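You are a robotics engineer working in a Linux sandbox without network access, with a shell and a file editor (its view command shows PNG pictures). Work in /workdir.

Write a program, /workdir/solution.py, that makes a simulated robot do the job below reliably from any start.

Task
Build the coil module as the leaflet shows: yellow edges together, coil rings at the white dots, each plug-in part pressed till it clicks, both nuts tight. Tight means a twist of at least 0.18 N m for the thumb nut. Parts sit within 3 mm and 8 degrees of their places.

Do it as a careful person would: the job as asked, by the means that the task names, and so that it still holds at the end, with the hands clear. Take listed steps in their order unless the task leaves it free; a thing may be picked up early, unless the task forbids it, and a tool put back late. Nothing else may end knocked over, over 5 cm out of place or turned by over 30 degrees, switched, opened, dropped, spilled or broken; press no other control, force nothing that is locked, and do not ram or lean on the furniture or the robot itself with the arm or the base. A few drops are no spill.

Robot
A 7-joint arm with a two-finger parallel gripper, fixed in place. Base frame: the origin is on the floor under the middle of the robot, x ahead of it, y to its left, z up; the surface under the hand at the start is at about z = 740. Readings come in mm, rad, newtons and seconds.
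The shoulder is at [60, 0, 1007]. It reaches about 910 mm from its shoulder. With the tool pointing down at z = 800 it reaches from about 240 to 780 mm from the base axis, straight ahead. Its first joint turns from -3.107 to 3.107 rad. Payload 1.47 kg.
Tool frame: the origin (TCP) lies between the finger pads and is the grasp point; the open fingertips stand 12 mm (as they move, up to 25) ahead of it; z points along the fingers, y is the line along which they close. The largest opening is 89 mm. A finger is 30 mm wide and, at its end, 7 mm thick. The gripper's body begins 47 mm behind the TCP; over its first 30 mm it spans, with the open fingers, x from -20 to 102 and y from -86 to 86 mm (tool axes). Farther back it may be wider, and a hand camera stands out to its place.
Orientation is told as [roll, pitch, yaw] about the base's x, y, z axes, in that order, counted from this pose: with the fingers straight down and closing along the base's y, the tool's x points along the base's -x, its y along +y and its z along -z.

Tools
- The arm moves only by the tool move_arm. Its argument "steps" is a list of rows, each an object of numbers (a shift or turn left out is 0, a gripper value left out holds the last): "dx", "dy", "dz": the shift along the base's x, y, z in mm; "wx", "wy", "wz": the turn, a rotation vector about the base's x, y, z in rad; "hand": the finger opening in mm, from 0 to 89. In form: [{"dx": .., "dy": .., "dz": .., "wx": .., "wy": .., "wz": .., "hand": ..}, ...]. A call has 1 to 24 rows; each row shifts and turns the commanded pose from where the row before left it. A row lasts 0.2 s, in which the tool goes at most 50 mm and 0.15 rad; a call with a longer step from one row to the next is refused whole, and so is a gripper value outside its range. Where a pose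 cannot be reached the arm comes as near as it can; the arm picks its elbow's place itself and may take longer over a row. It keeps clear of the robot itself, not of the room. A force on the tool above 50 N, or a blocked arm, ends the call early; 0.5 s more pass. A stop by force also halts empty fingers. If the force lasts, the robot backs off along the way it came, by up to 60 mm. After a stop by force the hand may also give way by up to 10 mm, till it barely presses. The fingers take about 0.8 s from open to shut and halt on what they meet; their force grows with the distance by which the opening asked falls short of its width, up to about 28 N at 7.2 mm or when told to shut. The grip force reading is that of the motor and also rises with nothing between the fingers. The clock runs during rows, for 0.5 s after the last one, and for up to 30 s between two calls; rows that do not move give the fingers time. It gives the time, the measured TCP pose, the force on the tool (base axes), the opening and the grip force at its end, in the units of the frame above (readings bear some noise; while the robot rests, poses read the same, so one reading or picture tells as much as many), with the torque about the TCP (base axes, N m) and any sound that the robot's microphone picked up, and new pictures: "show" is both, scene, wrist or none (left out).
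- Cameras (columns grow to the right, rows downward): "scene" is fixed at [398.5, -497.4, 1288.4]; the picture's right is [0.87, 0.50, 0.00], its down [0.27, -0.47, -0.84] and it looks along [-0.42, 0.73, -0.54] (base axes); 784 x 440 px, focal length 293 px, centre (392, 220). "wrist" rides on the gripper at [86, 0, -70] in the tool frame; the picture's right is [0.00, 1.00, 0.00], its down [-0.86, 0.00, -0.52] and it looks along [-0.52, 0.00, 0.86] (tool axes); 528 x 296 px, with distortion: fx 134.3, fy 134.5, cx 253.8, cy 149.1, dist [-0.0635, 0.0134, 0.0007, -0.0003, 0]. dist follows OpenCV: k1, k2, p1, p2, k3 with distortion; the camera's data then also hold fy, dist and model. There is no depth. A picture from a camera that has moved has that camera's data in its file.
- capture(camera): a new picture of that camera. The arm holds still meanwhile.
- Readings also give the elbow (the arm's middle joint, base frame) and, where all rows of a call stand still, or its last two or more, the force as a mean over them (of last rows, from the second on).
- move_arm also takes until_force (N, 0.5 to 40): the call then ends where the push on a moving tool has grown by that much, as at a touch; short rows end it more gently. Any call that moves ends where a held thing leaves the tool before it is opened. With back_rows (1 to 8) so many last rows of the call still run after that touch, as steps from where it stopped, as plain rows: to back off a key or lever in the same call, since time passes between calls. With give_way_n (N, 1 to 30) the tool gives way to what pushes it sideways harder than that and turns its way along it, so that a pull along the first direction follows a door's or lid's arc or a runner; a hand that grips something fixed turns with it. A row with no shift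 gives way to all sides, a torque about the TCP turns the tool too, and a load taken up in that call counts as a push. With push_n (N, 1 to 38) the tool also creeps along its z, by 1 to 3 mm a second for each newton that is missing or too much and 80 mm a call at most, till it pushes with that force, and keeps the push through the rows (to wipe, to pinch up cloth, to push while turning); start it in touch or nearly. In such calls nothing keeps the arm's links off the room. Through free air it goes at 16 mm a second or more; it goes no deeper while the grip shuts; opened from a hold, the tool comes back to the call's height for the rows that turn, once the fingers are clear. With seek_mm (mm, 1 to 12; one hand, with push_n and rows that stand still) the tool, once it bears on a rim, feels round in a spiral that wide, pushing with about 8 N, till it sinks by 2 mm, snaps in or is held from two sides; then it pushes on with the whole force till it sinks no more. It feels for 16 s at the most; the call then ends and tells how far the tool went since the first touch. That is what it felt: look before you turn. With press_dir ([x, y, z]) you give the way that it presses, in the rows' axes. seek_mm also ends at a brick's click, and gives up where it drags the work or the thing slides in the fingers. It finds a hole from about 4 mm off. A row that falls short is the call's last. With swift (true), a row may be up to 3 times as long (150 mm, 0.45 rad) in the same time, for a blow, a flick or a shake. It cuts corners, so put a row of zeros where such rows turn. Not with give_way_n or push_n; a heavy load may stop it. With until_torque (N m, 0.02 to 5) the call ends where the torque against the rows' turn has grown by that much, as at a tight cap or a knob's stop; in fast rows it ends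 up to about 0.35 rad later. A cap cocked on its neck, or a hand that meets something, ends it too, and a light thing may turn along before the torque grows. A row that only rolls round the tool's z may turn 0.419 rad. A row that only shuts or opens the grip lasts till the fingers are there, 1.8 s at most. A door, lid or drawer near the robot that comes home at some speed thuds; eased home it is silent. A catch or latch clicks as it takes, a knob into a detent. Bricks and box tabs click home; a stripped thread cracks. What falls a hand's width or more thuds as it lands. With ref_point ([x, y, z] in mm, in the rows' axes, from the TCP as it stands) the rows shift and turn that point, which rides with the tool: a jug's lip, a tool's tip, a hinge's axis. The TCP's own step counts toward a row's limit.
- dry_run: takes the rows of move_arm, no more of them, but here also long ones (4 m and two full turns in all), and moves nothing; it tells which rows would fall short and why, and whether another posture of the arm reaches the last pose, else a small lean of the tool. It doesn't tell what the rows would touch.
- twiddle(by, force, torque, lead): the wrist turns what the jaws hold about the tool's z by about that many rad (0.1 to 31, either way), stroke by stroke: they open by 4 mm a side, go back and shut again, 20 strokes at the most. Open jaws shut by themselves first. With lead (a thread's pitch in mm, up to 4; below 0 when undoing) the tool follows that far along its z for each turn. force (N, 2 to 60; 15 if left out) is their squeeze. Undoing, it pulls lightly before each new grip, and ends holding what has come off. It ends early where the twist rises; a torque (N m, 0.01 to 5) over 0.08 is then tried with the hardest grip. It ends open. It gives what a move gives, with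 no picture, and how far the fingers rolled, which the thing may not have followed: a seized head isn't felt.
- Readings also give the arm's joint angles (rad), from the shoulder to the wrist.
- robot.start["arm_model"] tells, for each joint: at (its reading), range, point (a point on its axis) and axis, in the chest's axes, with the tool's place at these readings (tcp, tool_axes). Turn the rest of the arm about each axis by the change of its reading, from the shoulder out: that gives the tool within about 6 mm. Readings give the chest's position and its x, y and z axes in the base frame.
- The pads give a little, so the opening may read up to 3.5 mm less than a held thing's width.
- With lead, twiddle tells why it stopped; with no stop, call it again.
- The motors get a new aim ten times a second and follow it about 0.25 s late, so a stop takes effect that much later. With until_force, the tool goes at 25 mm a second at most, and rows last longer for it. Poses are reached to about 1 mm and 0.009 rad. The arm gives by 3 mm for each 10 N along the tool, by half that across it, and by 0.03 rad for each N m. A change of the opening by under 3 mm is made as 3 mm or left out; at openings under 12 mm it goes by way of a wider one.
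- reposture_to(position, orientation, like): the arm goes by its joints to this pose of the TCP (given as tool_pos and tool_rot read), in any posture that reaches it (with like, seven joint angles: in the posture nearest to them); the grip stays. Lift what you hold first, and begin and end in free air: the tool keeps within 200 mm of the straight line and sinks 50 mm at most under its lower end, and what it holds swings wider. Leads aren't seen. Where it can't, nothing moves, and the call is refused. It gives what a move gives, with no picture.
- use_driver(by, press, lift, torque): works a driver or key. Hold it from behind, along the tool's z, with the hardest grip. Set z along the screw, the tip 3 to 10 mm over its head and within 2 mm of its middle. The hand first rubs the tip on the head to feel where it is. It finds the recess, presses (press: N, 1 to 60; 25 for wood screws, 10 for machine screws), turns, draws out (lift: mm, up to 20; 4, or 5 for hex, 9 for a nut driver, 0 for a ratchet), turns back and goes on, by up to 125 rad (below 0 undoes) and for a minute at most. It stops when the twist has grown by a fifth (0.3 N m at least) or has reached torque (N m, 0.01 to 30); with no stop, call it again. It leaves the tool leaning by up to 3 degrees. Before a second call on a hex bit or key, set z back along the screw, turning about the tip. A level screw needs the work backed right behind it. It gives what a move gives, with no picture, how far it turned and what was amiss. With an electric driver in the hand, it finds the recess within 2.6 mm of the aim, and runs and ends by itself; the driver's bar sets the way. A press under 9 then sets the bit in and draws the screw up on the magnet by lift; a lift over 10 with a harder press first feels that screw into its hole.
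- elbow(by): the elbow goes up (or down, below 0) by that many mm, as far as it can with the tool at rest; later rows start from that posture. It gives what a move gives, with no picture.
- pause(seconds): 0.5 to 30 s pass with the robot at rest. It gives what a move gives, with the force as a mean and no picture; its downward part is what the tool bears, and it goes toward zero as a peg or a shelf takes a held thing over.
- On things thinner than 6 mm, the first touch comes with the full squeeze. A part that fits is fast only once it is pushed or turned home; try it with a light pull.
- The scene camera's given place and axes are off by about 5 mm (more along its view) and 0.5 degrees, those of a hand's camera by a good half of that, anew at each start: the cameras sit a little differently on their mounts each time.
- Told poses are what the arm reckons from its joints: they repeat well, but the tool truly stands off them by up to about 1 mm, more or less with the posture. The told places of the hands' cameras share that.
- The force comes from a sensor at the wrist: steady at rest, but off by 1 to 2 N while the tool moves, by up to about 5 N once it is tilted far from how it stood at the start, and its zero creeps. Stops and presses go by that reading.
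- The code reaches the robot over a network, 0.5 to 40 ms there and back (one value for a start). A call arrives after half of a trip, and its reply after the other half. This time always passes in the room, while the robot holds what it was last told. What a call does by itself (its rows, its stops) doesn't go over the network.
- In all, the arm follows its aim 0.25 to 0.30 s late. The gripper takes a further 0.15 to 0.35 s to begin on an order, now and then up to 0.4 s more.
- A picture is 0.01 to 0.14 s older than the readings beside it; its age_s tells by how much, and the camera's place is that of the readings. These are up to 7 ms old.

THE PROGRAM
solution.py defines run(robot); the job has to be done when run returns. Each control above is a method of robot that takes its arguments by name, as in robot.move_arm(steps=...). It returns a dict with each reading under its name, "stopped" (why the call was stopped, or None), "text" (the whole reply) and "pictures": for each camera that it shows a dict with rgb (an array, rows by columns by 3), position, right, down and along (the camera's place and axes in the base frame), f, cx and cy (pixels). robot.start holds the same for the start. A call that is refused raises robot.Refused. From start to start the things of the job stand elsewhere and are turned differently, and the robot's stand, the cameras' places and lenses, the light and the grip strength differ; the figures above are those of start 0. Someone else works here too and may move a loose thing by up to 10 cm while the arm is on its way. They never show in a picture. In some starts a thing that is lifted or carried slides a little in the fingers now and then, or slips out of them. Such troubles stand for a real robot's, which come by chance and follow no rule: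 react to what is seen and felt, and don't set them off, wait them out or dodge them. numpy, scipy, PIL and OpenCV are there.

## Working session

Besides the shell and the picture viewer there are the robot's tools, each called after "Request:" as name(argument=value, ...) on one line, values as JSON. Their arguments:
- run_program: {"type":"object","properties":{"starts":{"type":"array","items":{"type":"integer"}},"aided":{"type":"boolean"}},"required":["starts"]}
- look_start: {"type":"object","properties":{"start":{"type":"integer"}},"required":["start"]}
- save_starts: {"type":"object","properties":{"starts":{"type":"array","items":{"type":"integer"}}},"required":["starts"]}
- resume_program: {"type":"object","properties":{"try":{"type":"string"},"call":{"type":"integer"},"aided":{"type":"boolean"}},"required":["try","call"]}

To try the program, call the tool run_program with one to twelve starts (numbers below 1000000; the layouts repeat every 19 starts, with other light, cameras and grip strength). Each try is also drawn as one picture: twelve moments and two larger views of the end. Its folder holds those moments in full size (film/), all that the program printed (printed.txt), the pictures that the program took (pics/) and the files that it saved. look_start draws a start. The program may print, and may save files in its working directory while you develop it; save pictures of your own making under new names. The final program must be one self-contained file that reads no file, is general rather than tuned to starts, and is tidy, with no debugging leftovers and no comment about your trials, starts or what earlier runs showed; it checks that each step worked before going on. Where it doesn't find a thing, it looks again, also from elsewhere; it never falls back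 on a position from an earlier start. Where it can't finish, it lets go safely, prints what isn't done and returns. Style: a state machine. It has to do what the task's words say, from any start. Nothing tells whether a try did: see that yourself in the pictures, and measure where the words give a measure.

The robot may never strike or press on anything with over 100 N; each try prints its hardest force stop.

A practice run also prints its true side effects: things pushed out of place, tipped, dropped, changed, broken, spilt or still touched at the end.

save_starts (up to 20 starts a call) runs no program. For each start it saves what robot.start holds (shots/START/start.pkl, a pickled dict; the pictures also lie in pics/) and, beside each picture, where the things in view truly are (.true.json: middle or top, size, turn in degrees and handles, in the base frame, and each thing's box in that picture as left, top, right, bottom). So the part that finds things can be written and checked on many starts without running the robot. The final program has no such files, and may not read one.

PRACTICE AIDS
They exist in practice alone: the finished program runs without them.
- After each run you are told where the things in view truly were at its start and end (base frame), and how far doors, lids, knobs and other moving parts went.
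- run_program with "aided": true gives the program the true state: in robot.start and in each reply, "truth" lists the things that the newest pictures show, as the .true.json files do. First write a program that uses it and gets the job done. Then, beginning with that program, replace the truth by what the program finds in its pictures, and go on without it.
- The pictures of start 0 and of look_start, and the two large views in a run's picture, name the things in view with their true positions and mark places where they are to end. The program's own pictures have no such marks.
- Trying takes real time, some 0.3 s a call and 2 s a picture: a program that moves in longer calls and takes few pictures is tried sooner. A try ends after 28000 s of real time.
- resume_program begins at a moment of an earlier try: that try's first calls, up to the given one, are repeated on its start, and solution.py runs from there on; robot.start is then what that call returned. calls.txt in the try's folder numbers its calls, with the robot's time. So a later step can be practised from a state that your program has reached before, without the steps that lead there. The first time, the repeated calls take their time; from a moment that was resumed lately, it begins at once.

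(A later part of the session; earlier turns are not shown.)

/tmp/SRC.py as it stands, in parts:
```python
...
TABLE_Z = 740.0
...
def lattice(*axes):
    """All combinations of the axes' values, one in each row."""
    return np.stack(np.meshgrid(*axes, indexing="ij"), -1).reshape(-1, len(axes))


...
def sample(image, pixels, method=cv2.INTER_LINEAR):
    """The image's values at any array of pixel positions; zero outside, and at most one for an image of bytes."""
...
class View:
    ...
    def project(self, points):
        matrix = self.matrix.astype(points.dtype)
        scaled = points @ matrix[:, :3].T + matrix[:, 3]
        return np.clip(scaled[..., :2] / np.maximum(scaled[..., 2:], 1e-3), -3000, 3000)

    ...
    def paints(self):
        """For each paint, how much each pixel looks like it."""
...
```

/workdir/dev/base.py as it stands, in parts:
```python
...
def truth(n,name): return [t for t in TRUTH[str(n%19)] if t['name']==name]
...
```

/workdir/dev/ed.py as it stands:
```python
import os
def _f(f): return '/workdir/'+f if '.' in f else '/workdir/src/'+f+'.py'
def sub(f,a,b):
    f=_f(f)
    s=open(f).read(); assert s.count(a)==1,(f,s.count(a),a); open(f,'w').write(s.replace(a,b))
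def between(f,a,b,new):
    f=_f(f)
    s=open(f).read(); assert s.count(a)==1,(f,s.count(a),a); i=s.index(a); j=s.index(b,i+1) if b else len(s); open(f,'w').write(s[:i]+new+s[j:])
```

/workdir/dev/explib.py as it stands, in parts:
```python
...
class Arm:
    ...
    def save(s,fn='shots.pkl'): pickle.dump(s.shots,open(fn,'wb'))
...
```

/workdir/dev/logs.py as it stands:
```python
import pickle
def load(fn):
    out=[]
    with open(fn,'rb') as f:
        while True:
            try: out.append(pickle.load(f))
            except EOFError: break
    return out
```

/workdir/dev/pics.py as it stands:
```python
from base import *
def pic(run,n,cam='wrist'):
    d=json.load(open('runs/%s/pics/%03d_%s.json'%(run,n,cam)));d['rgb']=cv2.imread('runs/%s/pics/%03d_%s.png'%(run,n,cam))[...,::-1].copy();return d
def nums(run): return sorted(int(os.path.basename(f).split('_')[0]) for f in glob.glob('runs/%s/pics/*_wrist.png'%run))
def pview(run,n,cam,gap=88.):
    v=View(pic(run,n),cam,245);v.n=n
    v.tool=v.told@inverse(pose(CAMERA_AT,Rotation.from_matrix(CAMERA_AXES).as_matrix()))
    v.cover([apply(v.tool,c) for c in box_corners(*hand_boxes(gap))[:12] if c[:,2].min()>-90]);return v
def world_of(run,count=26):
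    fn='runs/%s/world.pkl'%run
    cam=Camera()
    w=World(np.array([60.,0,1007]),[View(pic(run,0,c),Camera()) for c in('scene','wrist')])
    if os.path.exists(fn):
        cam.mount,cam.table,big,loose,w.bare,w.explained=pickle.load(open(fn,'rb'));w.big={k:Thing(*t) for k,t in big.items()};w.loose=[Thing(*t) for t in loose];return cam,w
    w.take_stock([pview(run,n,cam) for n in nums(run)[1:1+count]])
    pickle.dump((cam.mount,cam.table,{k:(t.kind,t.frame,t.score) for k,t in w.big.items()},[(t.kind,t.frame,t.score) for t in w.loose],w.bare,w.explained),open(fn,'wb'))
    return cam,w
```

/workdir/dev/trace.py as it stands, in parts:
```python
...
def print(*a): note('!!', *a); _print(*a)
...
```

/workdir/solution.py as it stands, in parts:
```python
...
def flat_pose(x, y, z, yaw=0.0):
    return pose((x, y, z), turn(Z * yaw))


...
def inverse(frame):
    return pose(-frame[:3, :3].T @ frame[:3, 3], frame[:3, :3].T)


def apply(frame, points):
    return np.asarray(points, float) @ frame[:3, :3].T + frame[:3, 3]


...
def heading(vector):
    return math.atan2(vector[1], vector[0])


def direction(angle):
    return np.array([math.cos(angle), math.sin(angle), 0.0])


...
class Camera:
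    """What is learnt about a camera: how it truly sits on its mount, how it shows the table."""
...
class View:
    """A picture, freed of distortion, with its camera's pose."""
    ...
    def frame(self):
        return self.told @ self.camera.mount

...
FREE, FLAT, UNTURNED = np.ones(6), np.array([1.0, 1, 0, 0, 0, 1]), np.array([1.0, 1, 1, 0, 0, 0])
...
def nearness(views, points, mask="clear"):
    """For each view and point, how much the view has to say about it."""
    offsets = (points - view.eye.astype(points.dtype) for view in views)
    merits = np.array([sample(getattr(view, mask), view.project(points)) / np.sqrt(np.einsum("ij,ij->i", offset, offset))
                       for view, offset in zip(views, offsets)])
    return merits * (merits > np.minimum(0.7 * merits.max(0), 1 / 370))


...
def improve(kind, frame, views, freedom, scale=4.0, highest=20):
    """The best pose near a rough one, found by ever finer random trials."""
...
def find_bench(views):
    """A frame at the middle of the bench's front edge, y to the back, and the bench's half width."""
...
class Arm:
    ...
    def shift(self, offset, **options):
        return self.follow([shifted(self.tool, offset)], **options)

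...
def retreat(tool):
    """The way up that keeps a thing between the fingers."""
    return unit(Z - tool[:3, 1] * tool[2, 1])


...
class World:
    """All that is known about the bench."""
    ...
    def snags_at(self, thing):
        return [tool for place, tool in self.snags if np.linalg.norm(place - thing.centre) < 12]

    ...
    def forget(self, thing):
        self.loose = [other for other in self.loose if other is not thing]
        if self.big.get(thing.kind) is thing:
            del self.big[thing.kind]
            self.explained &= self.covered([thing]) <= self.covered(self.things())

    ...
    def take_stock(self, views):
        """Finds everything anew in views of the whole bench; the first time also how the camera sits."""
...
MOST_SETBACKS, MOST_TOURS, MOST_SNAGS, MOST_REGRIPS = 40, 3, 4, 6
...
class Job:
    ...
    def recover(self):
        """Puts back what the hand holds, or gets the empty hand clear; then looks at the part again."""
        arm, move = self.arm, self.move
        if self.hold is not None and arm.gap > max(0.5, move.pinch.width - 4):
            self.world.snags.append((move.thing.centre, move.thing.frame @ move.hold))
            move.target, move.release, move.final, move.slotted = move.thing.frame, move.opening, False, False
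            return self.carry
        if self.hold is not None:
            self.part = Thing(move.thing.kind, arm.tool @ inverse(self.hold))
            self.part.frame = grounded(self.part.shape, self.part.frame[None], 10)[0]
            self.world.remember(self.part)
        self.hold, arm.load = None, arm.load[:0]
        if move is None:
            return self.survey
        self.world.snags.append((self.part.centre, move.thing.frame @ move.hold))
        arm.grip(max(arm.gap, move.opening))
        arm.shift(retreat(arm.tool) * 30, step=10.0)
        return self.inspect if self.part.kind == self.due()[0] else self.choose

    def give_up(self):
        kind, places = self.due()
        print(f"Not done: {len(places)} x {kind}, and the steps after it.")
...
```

View /tmp/m.png

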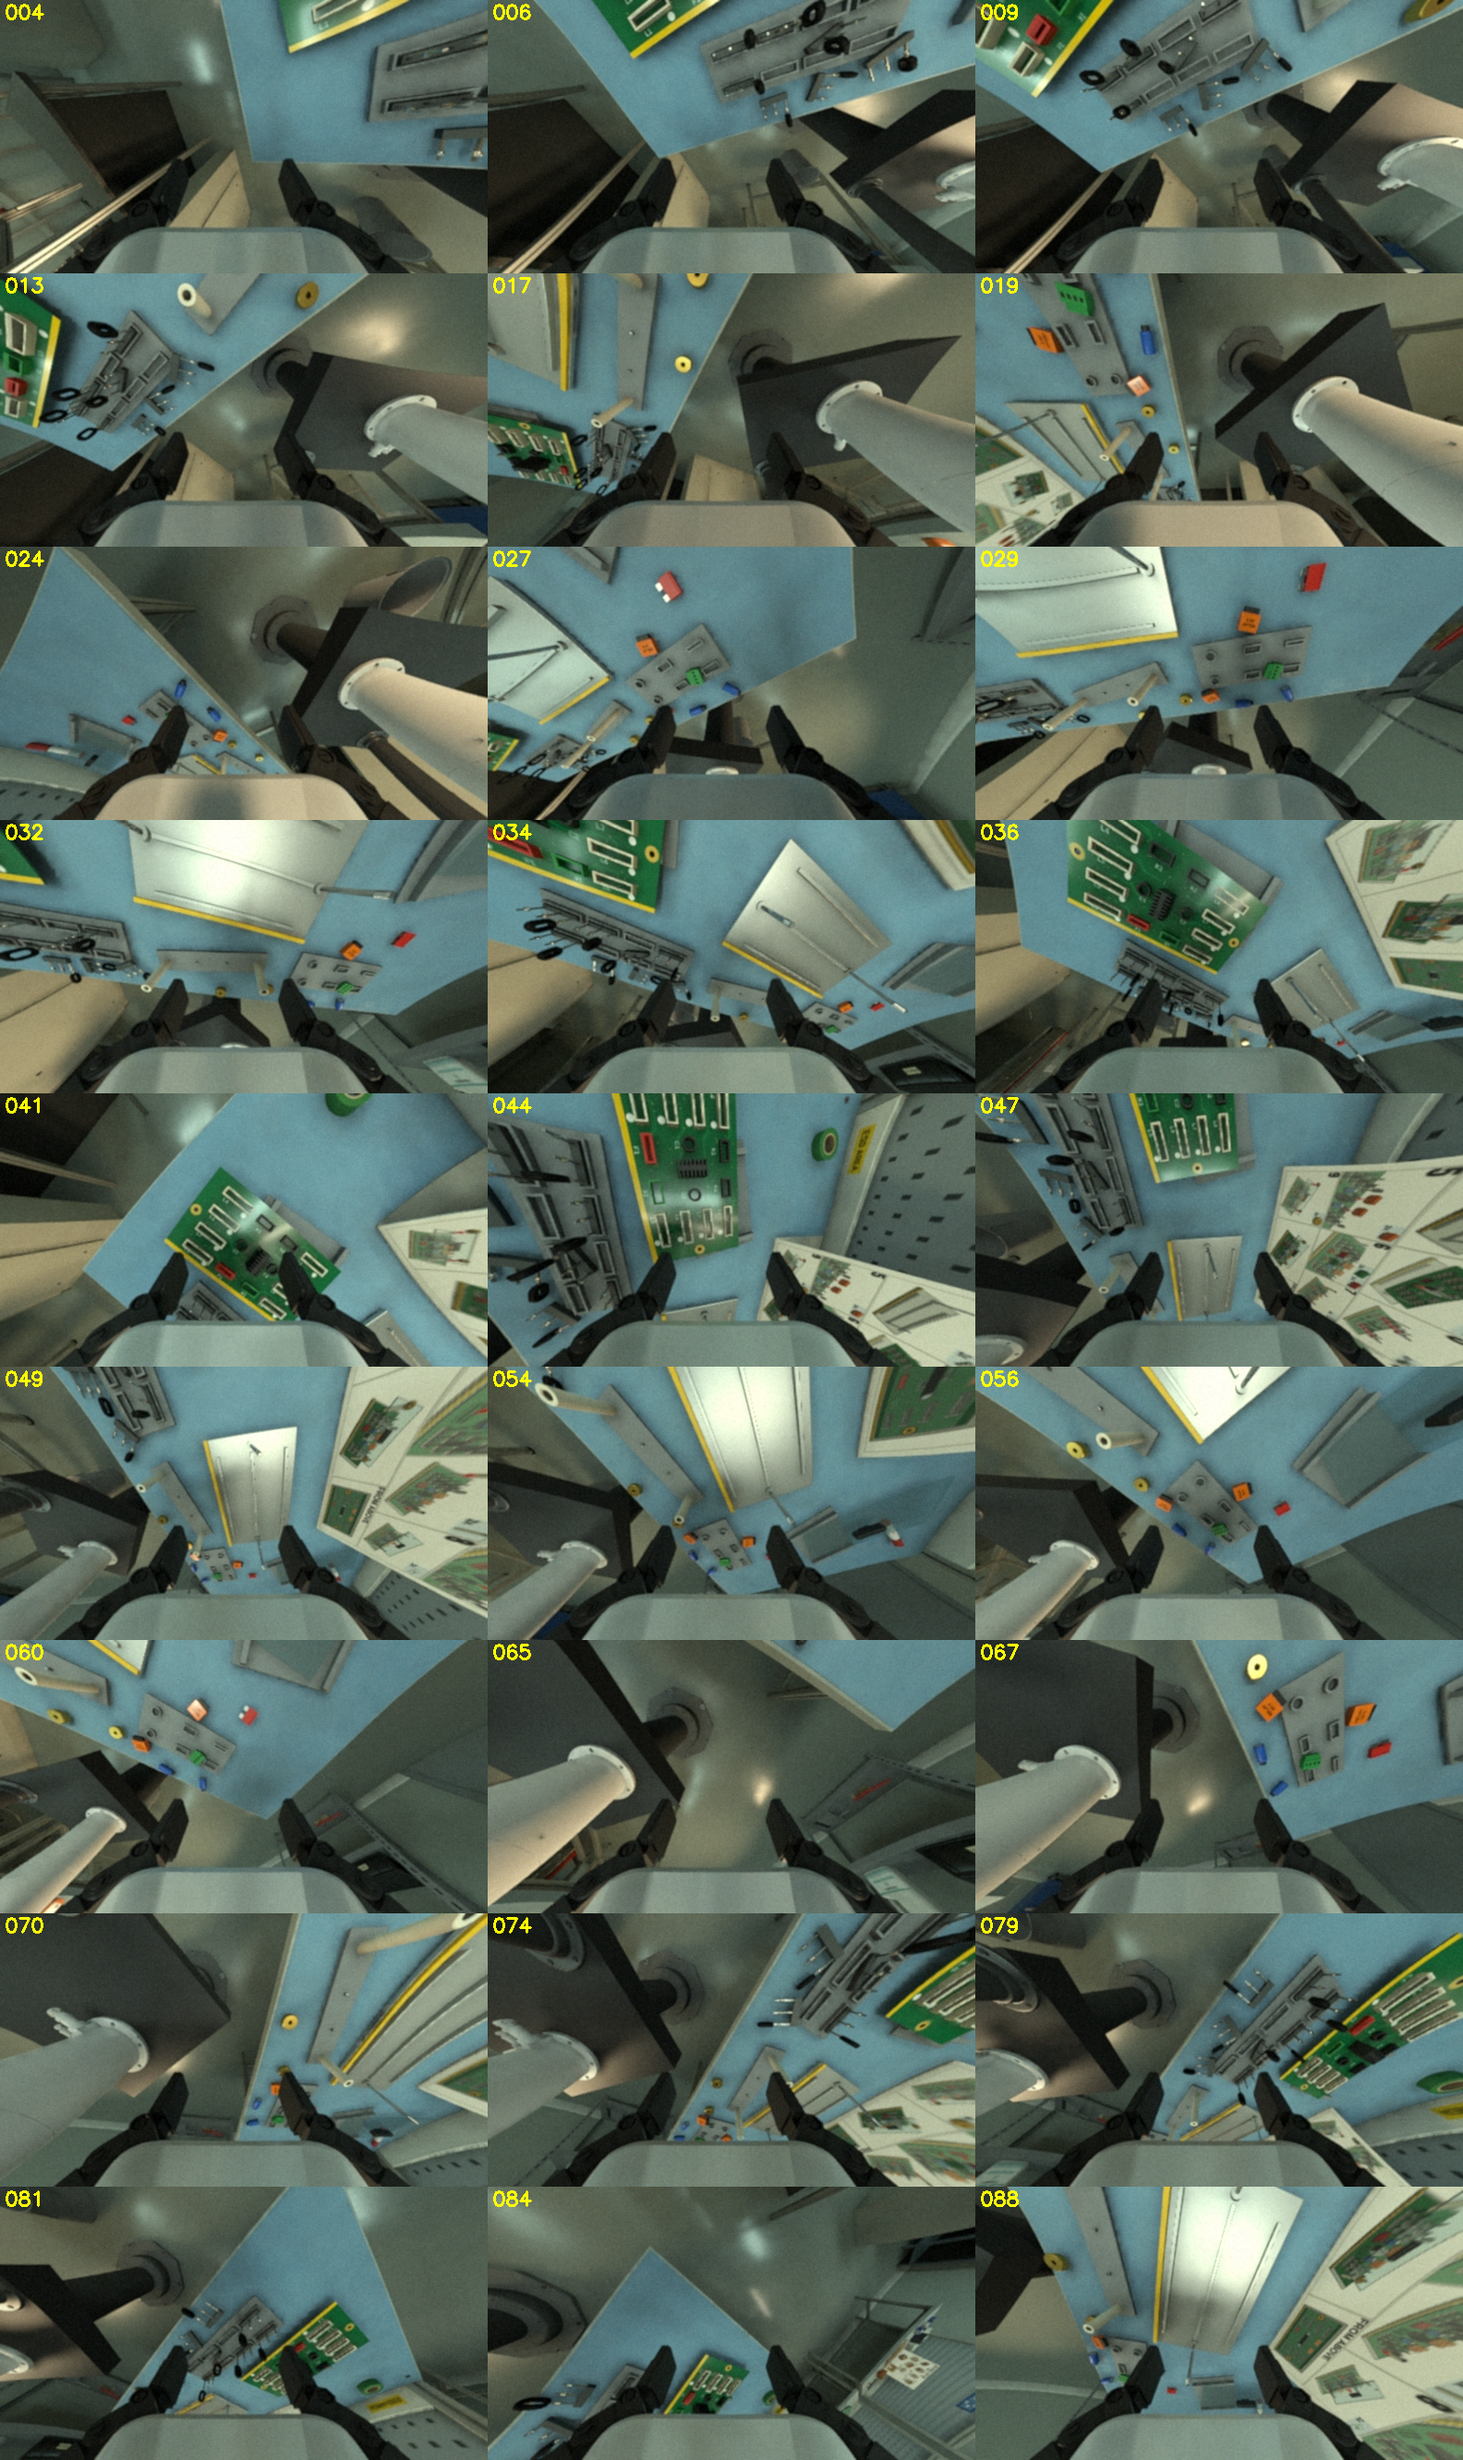

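```bash
cd /workdir/; export OMP_NUM_THREADS=1; nproc; grep -n "^def find_plate" -A42 solution.py; grep -n "^def spot" -A32 solution.py; grep -n "def viewpoint" -A22 solution.py; cat > /tmp/t1.py <<'E'
import sys;sys.path.insert(0,'/workdir/dev')
from pics import *
run='036_start67';t=time.time()
cam=Camera()
w=World(np.array([60.,0,1007]),[View(pic(run,0,c),Camera()) for c in('scene','wrist')])
views=[pview(run,n,cam) for n in nums(run)[1:27]]
w.find_loose=lambda *a,**k:None
w.take_stock(views)
print(time.time()-t,w.half_width)
for k,t in w.big.items(): print(k,t.centre,apply(inverse(w.bench),t.centre),round(t.score,2))
pickle.dump((cam.mount,cam.table,{k:(t.kind,t.frame,t.score) for k,t in w.big.items()}),open('/tmp/w67.pkl','wb'))
f=flat_pose(748,380,757,np.radians(51))
for z in(748,752,757):
    f[2,3]=z
    r=improve('cover',f,views,FREE,3.0);print(r.centre,apply(inverse(w.bench),r.centre),r.score,r.frame[:3,2])
print(nearness(views,np.array([[748,380,775.]])).T)
E
timeout 200 python /tmp/t1.py
```

```text
1
919:def find_plate(kind, views, frame, half_width, half_depth, headings, known):
920-    """The likeliest pose of a big flat thing round the frame, off the known things."""
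921-    paint, mark = MARKS[kind]
922-    level = 16 if kind in ("board", "cover") else 0
923-    spots = apply(frame, lattice(np.arange(-half_width, half_width, 8), np.arange(-half_depth, half_depth, 8), [level]))
924-    spots = spots[votes(views, spots + mark[2] * Z, paint) > 0.4]
925-    for other, height in itertools.product(known, (5, 20)):
926-        spots = spots[other.distance(spots + (height - level) * Z) > 10]
927-    yaws = heading(frame[:3, 0]) + np.radians(headings)
928-    guesses = poses(np.repeat(spots, len(yaws), 0), np.tile(turns(np.outer(yaws, Z)), (len(spots), 1, 1)))
929-    found = best_guesses(kind, guesses, views, FREE if level else FLAT, 4)
930-    return next((thing for thing in found if all(other.distance(thing.centre[None]) > 5 for other in known)), None)
931-
932-
933-# ---------------------------------------------------------------- room to move
934-
935-BENCH_DEPTH = 640.0
936-
937-
938-def disc(radius):
939-    return cv2.getStructuringElement(cv2.MORPH_ELLIPSE, (2 * round(radius) + 1,) * 2)
940-
941-
942-class Relief:
943-    """How high everything stands over the table, as a map along the bench."""
944-
945-    CELL, SIZE, CORNER = 1.5, (1120, 880), (-840, -560, 0)
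946-
947-    def __init__(self, bench, things, clutter=None):
948-        self.back = inverse(bench @ pose(self.CORNER))
949-        self.map = np.zeros(self.SIZE, np.float32) if clutter is None else clutter.copy()
950-        self._widened = {}
951-        for thing in things:
952-            for hull in thing.shape.hulls:
953-                self._raise(self.back @ thing.frame, hull)
954-
955-    def _raise(self, frame, hull):
956-        corners = apply(frame, hull.points)[:, :2] / self.CELL
957-        low = np.clip(np.floor(corners.min(0) - 0.5), 0, self.SIZE).astype(int)
958-        high = np.clip(np.ceil(corners.max(0) + 1.5), 0, self.SIZE).astype(int)
959-        cells = lattice(*map(np.arange, low, high)) * self.CELL
960-        normals = hull.equations[:, :3] @ frame[:3, :3].T
961-        offsets = hull.equations[:, 3] - normals @ frame[:3, 3] - 0.5 * self.CELL * np.hypot(*normals[:, :2].T)
815:def spot(kind, patch, views, highest=20):
816-    """Likely poses of a thing whose marking paint is at the patch."""
817-    marks = MARKS[kind][1] + np.outer((-24, -12, 0, 12, 24) if kind == "sleeve" else [0], Z)
818-    attitudes = ANY_AXIS if kind in ROUND else ASKEW if kind in ("board", "cover") else ANY_WAY_UP
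819-    guesses = np.concatenate([poses(patch - attitudes @ mark, attitudes) for mark in marks])
820-    guesses = guesses[np.abs(grounded(SHAPES[kind], guesses.copy(), highest) - guesses)[:, 2, 3] < 8]
821-    found = best_guesses(kind, guesses, views, FREE, 4, highest)
822-    for level in (0, PLATE_TOP) if kind == "coil" else ():
823-        standing = poses(patch - UPRIGHT @ marks[0], UPRIGHT)
824-        if abs(standing[0, 2, 3] - TABLE_Z - level) < 16:
825-            standing[:, 2, 3] = TABLE_Z + level
826-            found += [Thing(kind, thing.frame, thing.score + 0.04) for thing in best_guesses(kind, standing, views, FLAT, 2)]
827-    return found
828-
829-
830-def fit(things, views, freedoms, others=(), reaches=(2.5, 2, 1.5, 1.2, 1.2), calibrate=False):
831-    """Sets the things' outlines on the pictures' edges, and with `calibrate` the camera on its mount."""
832-    camera = views[0].camera
833-    for reach in reaches:
834-        stiffness = [np.repeat((0.05, 0.05 * thing.shape.radius ** 2), 3) / (freedom ** 2 + 1e-12)
835-                     for thing, freedom in zip(things, freedoms)]
836-        normal = np.diag(np.concatenate(stiffness + [np.repeat((0.1, 1e4), 3) * (1 if calibrate else 1e12)]))
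837-        pull = np.zeros(len(normal))
838-        for index, thing in enumerate(things):
839-            slots = np.r_[6 * index:6 * index + 6, -6:0]
840-            for view in itertools.compress(views, nearness(views, thing.centre[None], "within")[:, 0]):
841-                edges = Edges(thing, view, reach, in_the_way(thing, view, others))
842-                on_mount = (-edges.rows(view.eye).reshape(-1, 3) @ view.told[:3, :3]).reshape(-1, 6)
843-                rows = np.c_[edges.rows(thing.centre), on_mount]
844-                normal[np.ix_(slots, slots)] += rows.T @ (rows * edges.weights[:, None])
845-                pull[slots] += rows.T @ (edges.weights * edges.misses)
846-        steps = 1.2 * np.linalg.solve(normal, pull).reshape(-1, 6)
847-        for thing, step in zip(things, steps):
1178:    def viewpoint(self, point, side, height, slant, relief):
1179-        """A tool pose from which the camera sees the point from about that side (0: from beyond it)."""
1180-        outward = heading(point - self.kinematics.shoulder)
1181-        options = lattice((0, 0.4, -0.4, 0.8, -0.8), np.radians((0, 12, 24, 36)), (0, 50, 100, 150, 220, -60, -120))
1182-        for swing, lean, drawn in options[np.argsort(np.abs(options) @ (1.2, 1.5, 0.008))]:
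1183-            axes = turn(direction(outward + math.pi / 2) * -lean) @ hand_down(outward + side + swing)
1184-            eye = point + direction(outward + side + swing) * slant * height - direction(outward) * drawn
1185-            tool = pose(eye * (1, 1, 0) + Z * (TABLE_Z + height) - axes @ CAMERA_AT, axes)
1186-            joints = self.kinematics.solve(tool, spare=12)
1187-            if joints is None:
1188-                continue
1189-            rise = self.headroom(joints, relief, WIDE_OPEN, 25)
1190-            tool = shifted(tool, Z * max(0, rise))
1191-            across, down, along = (apply(inverse(tool), point) - CAMERA_AT) @ CAMERA_AXES
1192-            joints = self.kinematics.solve(tool, spare=8)
1193-            if (rise < 60 and abs(across) < along and -0.75 * along < down < 0.1 * along
1194-                    and joints is not None and self.kinematics.awkwardness(joints) < 1):
1195-                return tool
1196-        return None
1197-
1198-
1199-def thinned(path):
1200-    """The path with as few poses as single rows can join."""
101.25600576400757 558.0968178131659
leaflet [520.44 703.88 877.5 ] [-63.62 629.39 137.5 ] 0.33
chassis [397.23 477.94 796.5 ] [ 64.65 406.29  56.5 ] 0.58
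board [ 99.63 761.02 775.69] [-332.21  300.45   35.69] 0.59
tray [461.36 186.04 748.75] [347.05 308.45   8.75] 0.46
holder [261.83 372.29 750.  ] [ 83.99 235.64  10.  ] 0.51
rack [ 58.92 588.54 748.75] [-206.42  175.62    8.75] 0.51
cover [122.56 185.92 758.83] [170.13  19.52  18.83] 0.36
[748.51 378.56 774.01] [332.93 653.87  34.01] 0.37173514880106734 [ 0.   -0.03  1.  ]
[747.09 379.17 770.82] [331.67 652.99  30.82] 0.37699236030627054 [-0.02  0.01  1.  ]
[746.82 378.95 770.76] [331.71 652.64  30.76] 0.377515613290958 [-0.02  0.01  1.  ]
[[0. 0. 0. 0. 0. 0. 0. 0. 0. 0. 0. 0. 0. 0. 0. 0. 0. 0. 0. 0. 0. 0. 0. 0. 0. 0.]]
```

```bash
cd /workdir/; export OMP_NUM_THREADS=1; grep -n "^def find_bench" -A48 solution.py; cat > /tmp/t2.py <<'E'
import sys;sys.path.insert(0,'/workdir/dev')
from pics import *
for d in sorted(glob.glob('runs/03[0456]_start*')):
    run=d[5:];n=int(run.split('start')[1])
    try:
        B,hw=find_bench([View(pic(run,0,c),Camera()) for c in('scene','wrist')])
    except Exception as e: print(run,e);continue
    ch=truth(n,'module chassis');cv=truth(n,'guard cover')
    print(run,round(hw),B[:2,3],round(np.degrees(heading(B[:3,0]))),[apply(inverse(B),np.array(t[0]['middle'],float)).round() for t in (ch,cv) if t], apply(inverse(B),np.array([0,0,740.])).round())
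E
timeout 200 python /tmp/t2.py; python - <<'E'
from PIL import Image
a=Image.open('/workdir/runs/036_start67/pics/000_scene.png').convert('RGB');b=Image.open('/workdir/runs/036_start67/pics/000_wrist.png').convert('RGB')
W=Image.new('RGB',(a.width+b.width,a.height));W.paste(a,(0,0));W.paste(b,(a.width,0));W.save('/tmp/m.png')
E
```

```text
901:def find_bench(views):
902-    """A frame at the middle of the bench's front edge, y to the back, and the bench's half width."""
903-    axis = np.arange(-1000, 1000, 6.0)
904-    points = lattice(axis, axis, [TABLE_Z])
905-    table = np.max([sample(view.paints[0] & view.clear, view.project(points)) for view in views], 0) > 0.5
906-    table = ndimage.binary_opening(table.reshape(len(axis), -1), np.ones((4, 4)))
907-    labels = ndimage.label(ndimage.binary_closing(table, np.ones((17, 17))))[0]
908-    points = points[(labels == np.bincount(labels.ravel())[1:].argmax() + 1).ravel() & table.ravel()]
909-    angles = np.radians(np.arange(-180, 180, 0.5))
910-    depths = points[::3, :2] @ np.array([np.cos(angles), np.sin(angles)])
911-    fronts = np.percentile(depths, 0.3, axis=0)
912-    best = ((depths < fronts + 30).sum(0) * (fronts > 100)).argmax()
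913-    frame = flat_pose(*(direction(angles[best]) * fronts[best])[:2], TABLE_Z, angles[best] - math.pi / 2)
914-    local = apply(inverse(frame), points)
915-    left, right = np.percentile(local[local[:, 1] < 250, 0], (0.3, 99.7))
916-    return frame @ pose(((left + right) / 2, 0, 0)), (right - left) / 2
917-
918-
919-def find_plate(kind, views, frame, half_width, half_depth, headings, known):
920-    """The likeliest pose of a big flat thing round the frame, off the known things."""
921-    paint, mark = MARKS[kind]
922-    level = 16 if kind in ("board", "cover") else 0
923-    spots = apply(frame, lattice(np.arange(-half_width, half_width, 8), np.arange(-half_depth, half_depth, 8), [level]))
924-    spots = spots[votes(views, spots + mark[2] * Z, paint) > 0.4]
925-    for other, height in itertools.product(known, (5, 20)):
926-        spots = spots[other.distance(spots + (height - level) * Z) > 10]
927-    yaws = heading(frame[:3, 0]) + np.radians(headings)
928-    guesses = poses(np.repeat(spots, len(yaws), 0), np.tile(turns(np.outer(yaws, Z)), (len(spots), 1, 1)))
929-    found = best_guesses(kind, guesses, views, FREE if level else FLAT, 4)
930-    return next((thing for thing in found if all(other.distance(thing.centre[None]) > 5 for other in known)), None)
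931-
932-
933-# ---------------------------------------------------------------- room to move
934-
935-BENCH_DEPTH = 640.0
936-
937-
938-def disc(radius):
939-    return cv2.getStructuringElement(cv2.MORPH_ELLIPSE, (2 * round(radius) + 1,) * 2)
940-
941-
942-class Relief:
943-    """How high everything stands over the table, as a map along the bench."""
944-
945-    CELL, SIZE, CORNER = 1.5, (1120, 880), (-840, -560, 0)
946-
947-    def __init__(self, bench, things, clutter=None):
948-        self.back = inverse(bench @ pose(self.CORNER))
949-        self.map = np.zeros(self.SIZE, np.float32) if clutter is None else clutter.copy()
Traceback (most recent call last):
  File "/tmp/t2.py", line 9, in <module>
    print(run,round(hw),B[:2,3],round(np.degrees(heading(B[:3,0]))),[apply(inverse(B),np.array(t[0]['middle'],float)).round() for t in (ch,cv) if t], apply(inverse(B),np.array([0,0,740.])).round())
                                                                                               ~~~~^^^^^^^^^^
KeyError: 'middle'
```

View /tmp/m.png

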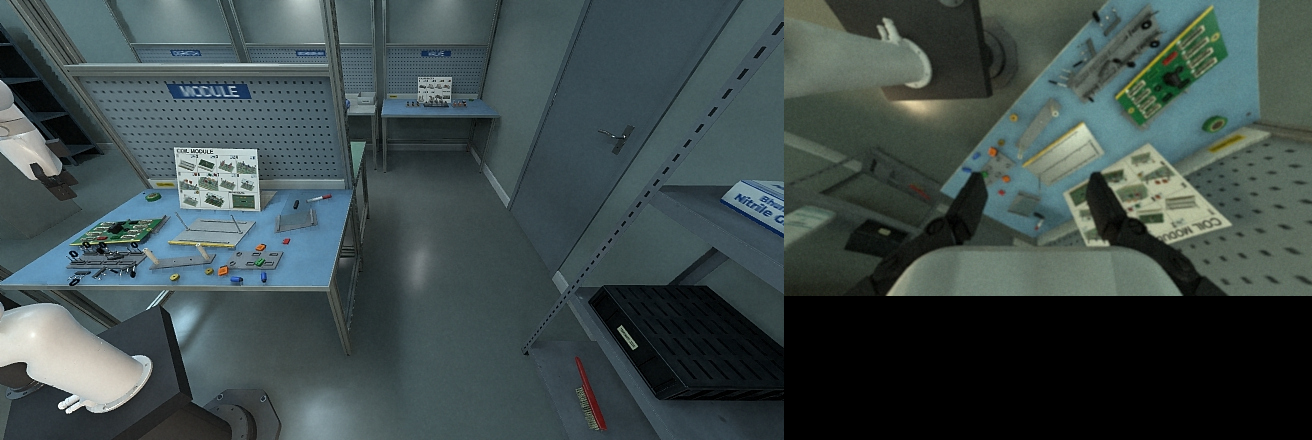

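```bash
cd /workdir/; export OMP_NUM_THREADS=1; python -c "
import json;T=json.load(open('dev/truth.json'));print(T['10'][0])"; ls -d runs/0*_start* | wc -l; ls shots | tr '\n' ' '; cat > /tmp/t2.py <<'E'
import sys;sys.path.insert(0,'/workdir/dev')
from pics import *
def place(t): return np.array(next(v for k,v in t.items() if isinstance(v,list) and len(v)==3),float)
ims=[];seen=set()
for d in sorted(glob.glob('runs/0[23]*_start*'))[::-1]:
    run=d[5:]
    try: n=int(run.split('start')[1])
    except: continue
    if n in seen or not os.path.exists(d+'/pics/000_scene.json'): continue
    seen.add(n)
    V=[View(pic(run,0,c),Camera()) for c in('scene','wrist')]
    B,hw=find_bench(V)
    ch=truth(n,'module chassis');cv=truth(n,'guard cover')
    print(run,n%19,round(hw),round(np.degrees(heading(B[:3,0]))),[apply(inverse(B),place(t[0])).round()[:2] for t in (ch,cv) if t], apply(inverse(B),np.array([0,0,740.])).round()[:2])
    if n in(67,48,29,10,66,41):
        axis=np.arange(-1000,1000,6.);P=lattice(axis,axis,[TABLE_Z])
        m=[(sample(v.paints[0]&v.clear,v.project(P))>.5).reshape(len(axis),-1) for v in V]
        L=apply(inverse(B),P).reshape(len(axis),-1,3)
        im=np.dstack([m[0],m[1],(np.abs(L[...,1])<4)&(np.abs(L[...,0])<hw)]).astype(np.uint8)*255
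        cv2.putText(im,str(n),(5,20),0,.7,(255,255,255),2);ims.append(im)
cv2.imwrite('/tmp/m.png',np.hstack(ims)[...,::-1])
E
timeout 200 python /tmp/t2.py
```

```text
{'name': 'module chassis', 'centre': [398.0, 479.0, 796.0], 'size': [290.0, 174.0, 113.0], 'yaw': -49.0, 'tilt': 0, 'foot_top_z': [740.0, 853.0]}
110
0 1 10 11 12 13 14 15 16 17 18 2 20 3 34 4 5 6 7 8 9 036_start67 10 558 -58 [array([ 64., 407.]), array([331., 654.])] [ 265. -182.]
036_start66 9 602 -46 [array([ 58., 271.]), array([391., 313.])] [  46. -394.]
036_start42 4 603 -90 [array([-29., 296.]), array([310., 297.])] [ -73. -350.]
036_start41 3 596 -45 [array([ 26., 288.]), array([327., 433.])] [  32. -334.]
035_start62 5 593 -46 [array([-15., 273.]), array([390., 325.])] [  -9. -295.]
035_start53 15 581 -45 [array([  6., 260.]), array([363., 307.])] [ 140. -300.]
035_start44 6 609 -45 [array([  7., 264.]), array([332., 291.])] [  57. -346.]
035_start38 0 598 -45 [array([  5., 279.]), array([380., 332.])] [ -17. -342.]
034_start39 1 592 -44 [array([ 11., 262.]), array([336., 266.])] [  83. -347.]
034_start37 18 600 -45 [array([ 25., 245.]), array([343., 300.])] [  45. -346.]
034_start36 17 605 -45 [array([  6., 290.]), array([377., 259.])] [ -49. -351.]
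034_start35 16 596 -45 [array([ 18., 310.]), array([320., 296.])] [  40. -389.]
030_start34 15 596 -45 [array([  4., 269.]), array([361., 315.])] [ 138. -291.]
030_start27 8 598 -46 [array([  1., 264.]), array([360., 324.])] [  -8. -396.]
030_start26 7 594 -44 [array([-50., 293.]), array([295., 326.])] [  25. -443.]
030_start20 1 594 -45 [array([ -2., 261.]), array([323., 271.])] [  81. -346.]
029_start50 12 592 -45 [array([  6., 260.]), array([416., 296.])] [ -15. -342.]
029_start43 5 594 -45 [array([-17., 273.]), array([388., 317.])] [ -21. -296.]
029_start33 14 530 -45 [array([-63., 267.]), array([373., 363.])] [-128. -342.]
029_start32 13 598 -45 [array([  5., 298.]), array([371., 370.])] [  30. -397.]
028_start48 10 552 -46 [array([-19., 271.]), array([296., 454.])] [  50. -348.]
028_start21 2 588 -45 [array([-12., 284.]), array([390., 383.])] [ -15. -346.]
027_start31 12 581 -45 [array([ -8., 256.]), array([401., 292.])] [ -30. -346.]
027_start30 11 590 -45 [array([ -5., 282.]), array([339., 301.])] [ -13. -296.]
027_start24 5 605 -45 [array([-19., 281.]), array([386., 326.])] [ -23. -287.]
026_start47 9 605 -45 [array([ 62., 267.]), array([395., 307.])] [  45. -397.]
026_start23 4 609 -90 [array([-24., 304.]), array([315., 308.])] [ -62. -342.]
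026_start22 3 609 -45 [array([ 43., 276.]), array([344., 420.])] [  49. -346.]
024_start29 10 605 -46 [array([ 37., 268.]), array([353., 449.])] [ 100. -351.]
024_start28 9 605 -45 [array([ 57., 263.]), array([391., 303.])] [  40. -402.]
024_start25 6 592 -45 [array([-18., 268.]), array([307., 295.])] [  32. -342.]
024_start19 0 596 -45 [array([  3., 275.]), array([378., 328.])] [ -19. -346.]
023_start7 7 615 -45 [array([-18., 291.]), array([327., 327.])] [  64. -444.]
023_start16 16 600 -45 [array([  6., 302.]), array([308., 287.])] [  28. -397.]
023_start15 15 583 -45 [array([-13., 269.]), array([344., 315.])] [ 121. -291.]
023_start1 1 598 -45 [array([  2., 269.]), array([327., 279.])] [  85. -338.]
022_start9 9 606 -45 [array([ 67., 280.]), array([401., 320.])] [  50. -385.]
022_start8 8 588 -46 [array([ -8., 264.]), array([351., 327.])] [ -11. -396.]
022_start6 6 598 -45 [array([-21., 268.]), array([305., 295.])] [  30. -342.]
022_start10 10 594 -45 [array([ 23., 269.]), array([341., 447.])] [  81. -351.]
020_start3 3 592 -45 [array([ 35., 276.]), array([336., 420.])] [  40. -346.]
020_start2 2 602 -45 [array([ -1., 297.]), array([400., 396.])] [  -4. -334.]
020_start11 11 594 -45 [array([-18., 295.]), array([326., 313.])] [ -25. -283.]
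020_start0 0 606 -45 [array([ 21., 275.]), array([396., 328.])] [  -1. -346.]
```

View /tmp/m.png

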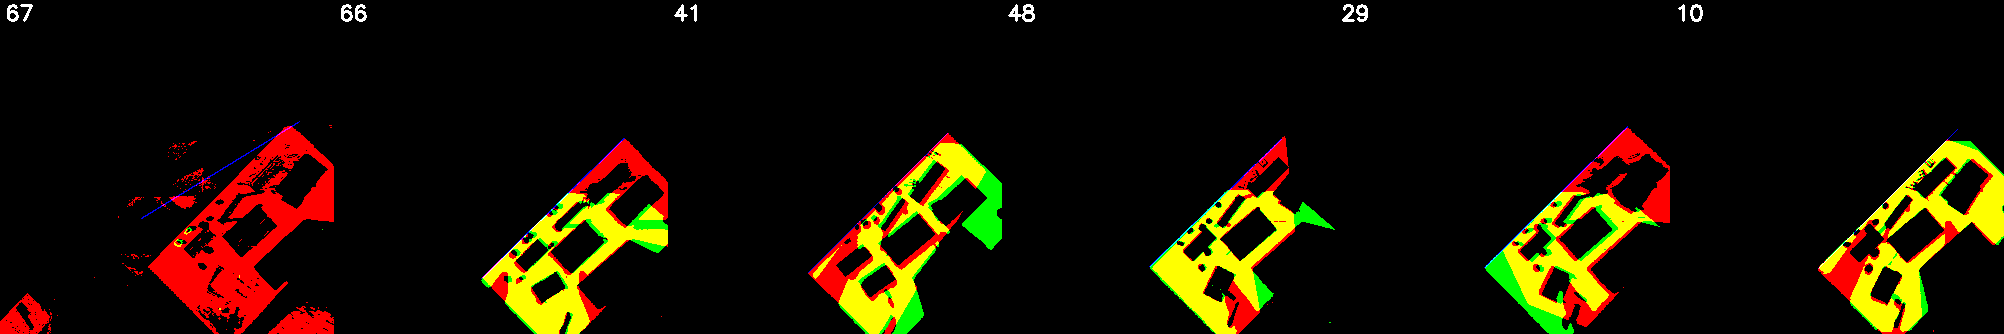

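```bash
cd /workdir/; export OMP_NUM_THREADS=1; cp -r src /tmp/src_034; grep -l "def find_bench" src/*; cat > dev/e.py <<'E'
from ed import *
sub('g_search','''    angles = np.radians(np.arange(-180, 180, 0.5))
    depths = points[::3, :2] @ np.array([np.cos(angles), np.sin(angles)])
''','''    points = behind_front_edge(points)
    angles = np.radians(np.arange(-180, 180, 0.5))
    depths = points[::3, :2] @ np.array([np.cos(angles), np.sin(angles)])
''')
sub('g_search','''def find_bench(views):
''','''def behind_front_edge(points):
    """The table's points without those before its longest edge that faces the robot, such as glare on the floor."""
    def best_edge(angle):
        counts = np.histogram(points @ direction(angle), 150, (0, 900))[0]
        rises = np.correlate(counts, np.repeat((-1, 1), 5))
        rises[:12] = 0
        return rises.max(), angle, 6 * (rises.argmax() + 5)

    _, angle, front = max(map(best_edge, np.radians(np.arange(-180, 180))))
    return points[points @ direction(angle) > front - 24]


def find_bench(views):
''')
sub('l_job','''        arm.shift(retreat(arm.tool) * 30, step=10.0)
        return self.inspect if''','''        arm.shift(retreat(arm.tool) * 30, step=10.0)
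        if self.part.kind in ("board", "cover") and len(self.world.snags_at(self.part)) >= MOST_SNAGS:
            self.world.forget(self.part)
            return self.survey
        return self.inspect if''')
E
cd dev && python e.py; cd ..; diff -r src /tmp/src_034; grep -n "^def direction" -A3 solution.py
cat > /tmp/t3.py <<'E'
import sys;sys.path.insert(0,'/workdir/dev')
from pics import *
def place(t): return np.array(next(v for k,v in t.items() if isinstance(v,list) and len(v)==3),float)
import base
seen=set()
new=base.behind_front_edge
for d in sorted(glob.glob('runs/0*_start*'))[::-1]:
    run=d[5:]
    try: n=int(run.split('start')[1])
    except: continue
    if n in seen or not os.path.exists(d+'/pics/000_scene.json'): continue
    seen.add(n)
    V=[View(pic(run,0,c),Camera()) for c in('scene','wrist')]
    base.behind_front_edge=lambda p:p;A,ha=find_bench(V)
    base.behind_front_edge=new;t=time.time();B,hw=find_bench(V)
    print(n,'%.1f'%np.linalg.norm(A[:3,3]-B[:3,3]),round(hw-ha),round(hw),'%.1f %.1f'%(np.degrees(heading(A[:3,0])),np.degrees(heading(B[:3,0]))),apply(inverse(B),place(truth(n,'module chassis')[0])).round()[:2],'%.2fs'%(time.time()-t))
E
timeout 280 python /tmp/t3.py
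```

```text
src/g_search.py
diff -r src/g_search.py /tmp/src_034/g_search.py
213,224d212
< def behind_front_edge(points):
<     """The table's points without those before its longest edge that faces the robot, such as glare on the floor."""
<     def best_edge(angle):
<         counts = np.histogram(points @ direction(angle), 150, (0, 900))[0]
<         rises = np.correlate(counts, np.repeat((-1, 1), 5))
<         rises[:12] = 0
<         return rises.max(), angle, 6 * (rises.argmax() + 5)
< 
<     _, angle, front = max(map(best_edge, np.radians(np.arange(-180, 180))))
<     return points[points @ direction(angle) > front - 24]
< 
< 
233d220
<     points = behind_front_edge(points)
diff -r src/l_job.py /tmp/src_034/l_job.py
490,492d489
<         if self.part.kind in ("board", "cover") and len(self.world.snags_at(self.part)) >= MOST_SNAGS:
<             self.world.forget(self.part)
<             return self.survey
113:def direction(angle):
114-    return np.array([math.cos(angle), math.sin(angle), 0.0])
115-
116-
67 148.7 46 605 -58.5 -45.0 [ 47. 282.] 0.37s
66 0.0 0 602 -45.5 -45.5 [ 58. 271.] 0.38s
42 0.0 0 603 -90.0 -90.0 [-29. 296.] 0.42s
41 0.0 0 596 -45.0 -45.0 [ 26. 288.] 0.35s
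62 0.0 0 593 -46.0 -46.0 [-15. 273.] 0.40s
53 0.0 0 581 -45.0 -45.0 [  6. 260.] 0.36s
44 0.0 0 609 -45.0 -45.0 [  7. 264.] 0.36s
38 0.0 0 598 -45.0 -45.0 [  5. 279.] 0.34s
39 0.0 0 592 -44.0 -44.0 [ 11. 262.] 0.38s
37 0.0 0 600 -45.0 -45.0 [ 25. 245.] 0.38s
36 0.0 0 605 -45.0 -45.0 [  6. 290.] 0.41s
35 0.0 0 596 -45.0 -45.0 [ 18. 310.] 0.33s
34 0.0 0 596 -45.0 -45.0 [  4. 269.] 0.32s
27 0.0 0 598 -45.5 -45.5 [  1. 264.] 0.30s
26 0.0 0 594 -44.5 -44.5 [-50. 293.] 0.30s
20 0.0 0 594 -45.0 -45.0 [ -2. 261.] 0.32s
50 0.0 0 592 -45.0 -45.0 [  6. 260.] 0.41s
43 0.0 0 594 -45.0 -45.0 [-17. 273.] 0.41s
33 0.0 0 530 -45.0 -45.0 [-63. 267.] 0.32s
32 0.0 0 598 -45.0 -45.0 [  5. 298.] 0.32s
48 0.0 0 552 -46.0 -46.0 [-19. 271.] 0.36s
21 0.0 0 588 -45.0 -45.0 [-12. 284.] 0.40s
31 0.0 0 581 -45.0 -45.0 [ -8. 256.] 0.33s
30 0.0 0 590 -45.0 -45.0 [ -5. 282.] 0.33s
24 0.0 0 605 -45.0 -45.0 [-19. 281.] 0.37s
47 0.0 0 605 -45.0 -45.0 [ 62. 267.] 0.34s
23 0.0 0 609 -90.5 -90.5 [-24. 304.] 0.34s
22 0.0 0 609 -45.0 -45.0 [ 43. 276.] 0.38s
29 0.0 0 605 -45.5 -45.5 [ 37. 268.] 0.32s
28 0.0 0 605 -45.0 -45.0 [ 57. 263.] 0.37s
25 0.0 0 592 -45.0 -45.0 [-18. 268.] 0.33s
19 0.0 0 596 -45.0 -45.0 [  3. 275.] 0.32s
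7 0.0 0 615 -45.0 -45.0 [-18. 291.] 0.39s
16 0.0 0 600 -45.0 -45.0 [  6. 302.] 0.28s
15 0.0 0 583 -45.0 -45.0 [-13. 269.] 0.37s
1 0.0 0 598 -45.0 -45.0 [  2. 269.] 0.33s
9 0.0 0 606 -45.0 -45.0 [ 67. 280.] 0.33s
8 0.0 0 588 -46.0 -46.0 [ -8. 264.] 0.38s
6 0.0 0 598 -45.0 -45.0 [-21. 268.] 0.37s
10 0.0 0 594 -45.0 -45.0 [ 23. 269.] 0.38s
3 0.0 0 592 -45.0 -45.0 [ 35. 276.] 0.37s
2 0.0 0 602 -45.0 -45.0 [ -1. 297.] 0.34s
11 0.0 0 594 -45.0 -45.0 [-18. 295.] 0.35s
0 0.0 0 606 -45.0 -45.0 [ 21. 275.] 0.36s
5 0.0 0 594 -45.5 -45.5 [-14. 274.] 0.34s
4 0.0 0 612 -90.0 -90.0 [-38. 302.] 0.47s
18 0.0 0 594 -45.0 -45.0 [ 15. 241.] 0.36s
13 0.0 0 590 -45.0 -45.0 [  1. 302.] 0.32s
12 0.0 0 590 -45.0 -45.0 [  4. 256.] 0.43s
17 0.0 0 596 -45.0 -45.0 [-11. 294.] 0.37s
14 0.0 0 552 -45.0 -45.0 [-49. 261.] 0.33s
```

Request:
save_starts(starts=[70,71,72,73,74,75,76,77,78,79,80,81,82,83,84,85,86,87,88,89])

```text
shots/70: start.pkl, pics/000_scene.true.json, pics/000_wrist.true.json
shots/71: start.pkl, pics/000_scene.true.json, pics/000_wrist.true.json
shots/72: start.pkl, pics/000_scene.true.json, pics/000_wrist.true.json
shots/73: start.pkl, pics/000_scene.true.json, pics/000_wrist.true.json
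shots/74: start.pkl, pics/000_scene.true.json, pics/000_wrist.true.json
shots/75: start.pkl, pics/000_scene.true.json, pics/000_wrist.true.json
shots/76: start.pkl, pics/000_scene.true.json, pics/000_wrist.true.json
shots/77: start.pkl, pics/000_scene.true.json, pics/000_wrist.true.json
shots/78: start.pkl, pics/000_scene.true.json, pics/000_wrist.true.json
shots/79: start.pkl, pics/000_scene.true.json, pics/000_wrist.true.json
shots/80: start.pkl, pics/000_scene.true.json, pics/000_wrist.true.json
shots/81: start.pkl, pics/000_scene.true.json, pics/000_wrist.true.json
shots/82: start.pkl, pics/000_scene.true.json, pics/000_wrist.true.json
shots/83: start.pkl, pics/000_scene.true.json, pics/000_wrist.true.json
shots/84: start.pkl, pics/000_scene.true.json, pics/000_wrist.true.json
shots/85: start.pkl, pics/000_scene.true.json, pics/000_wrist.true.json
shots/86: start.pkl, pics/000_scene.true.json, pics/000_wrist.true.json
shots/87: start.pkl, pics/000_scene.true.json, pics/000_wrist.true.json
shots/88: start.pkl, pics/000_scene.true.json, pics/000_wrist.true.json
shots/89: start.pkl, pics/000_scene.true.json, pics/000_wrist.true.json
```

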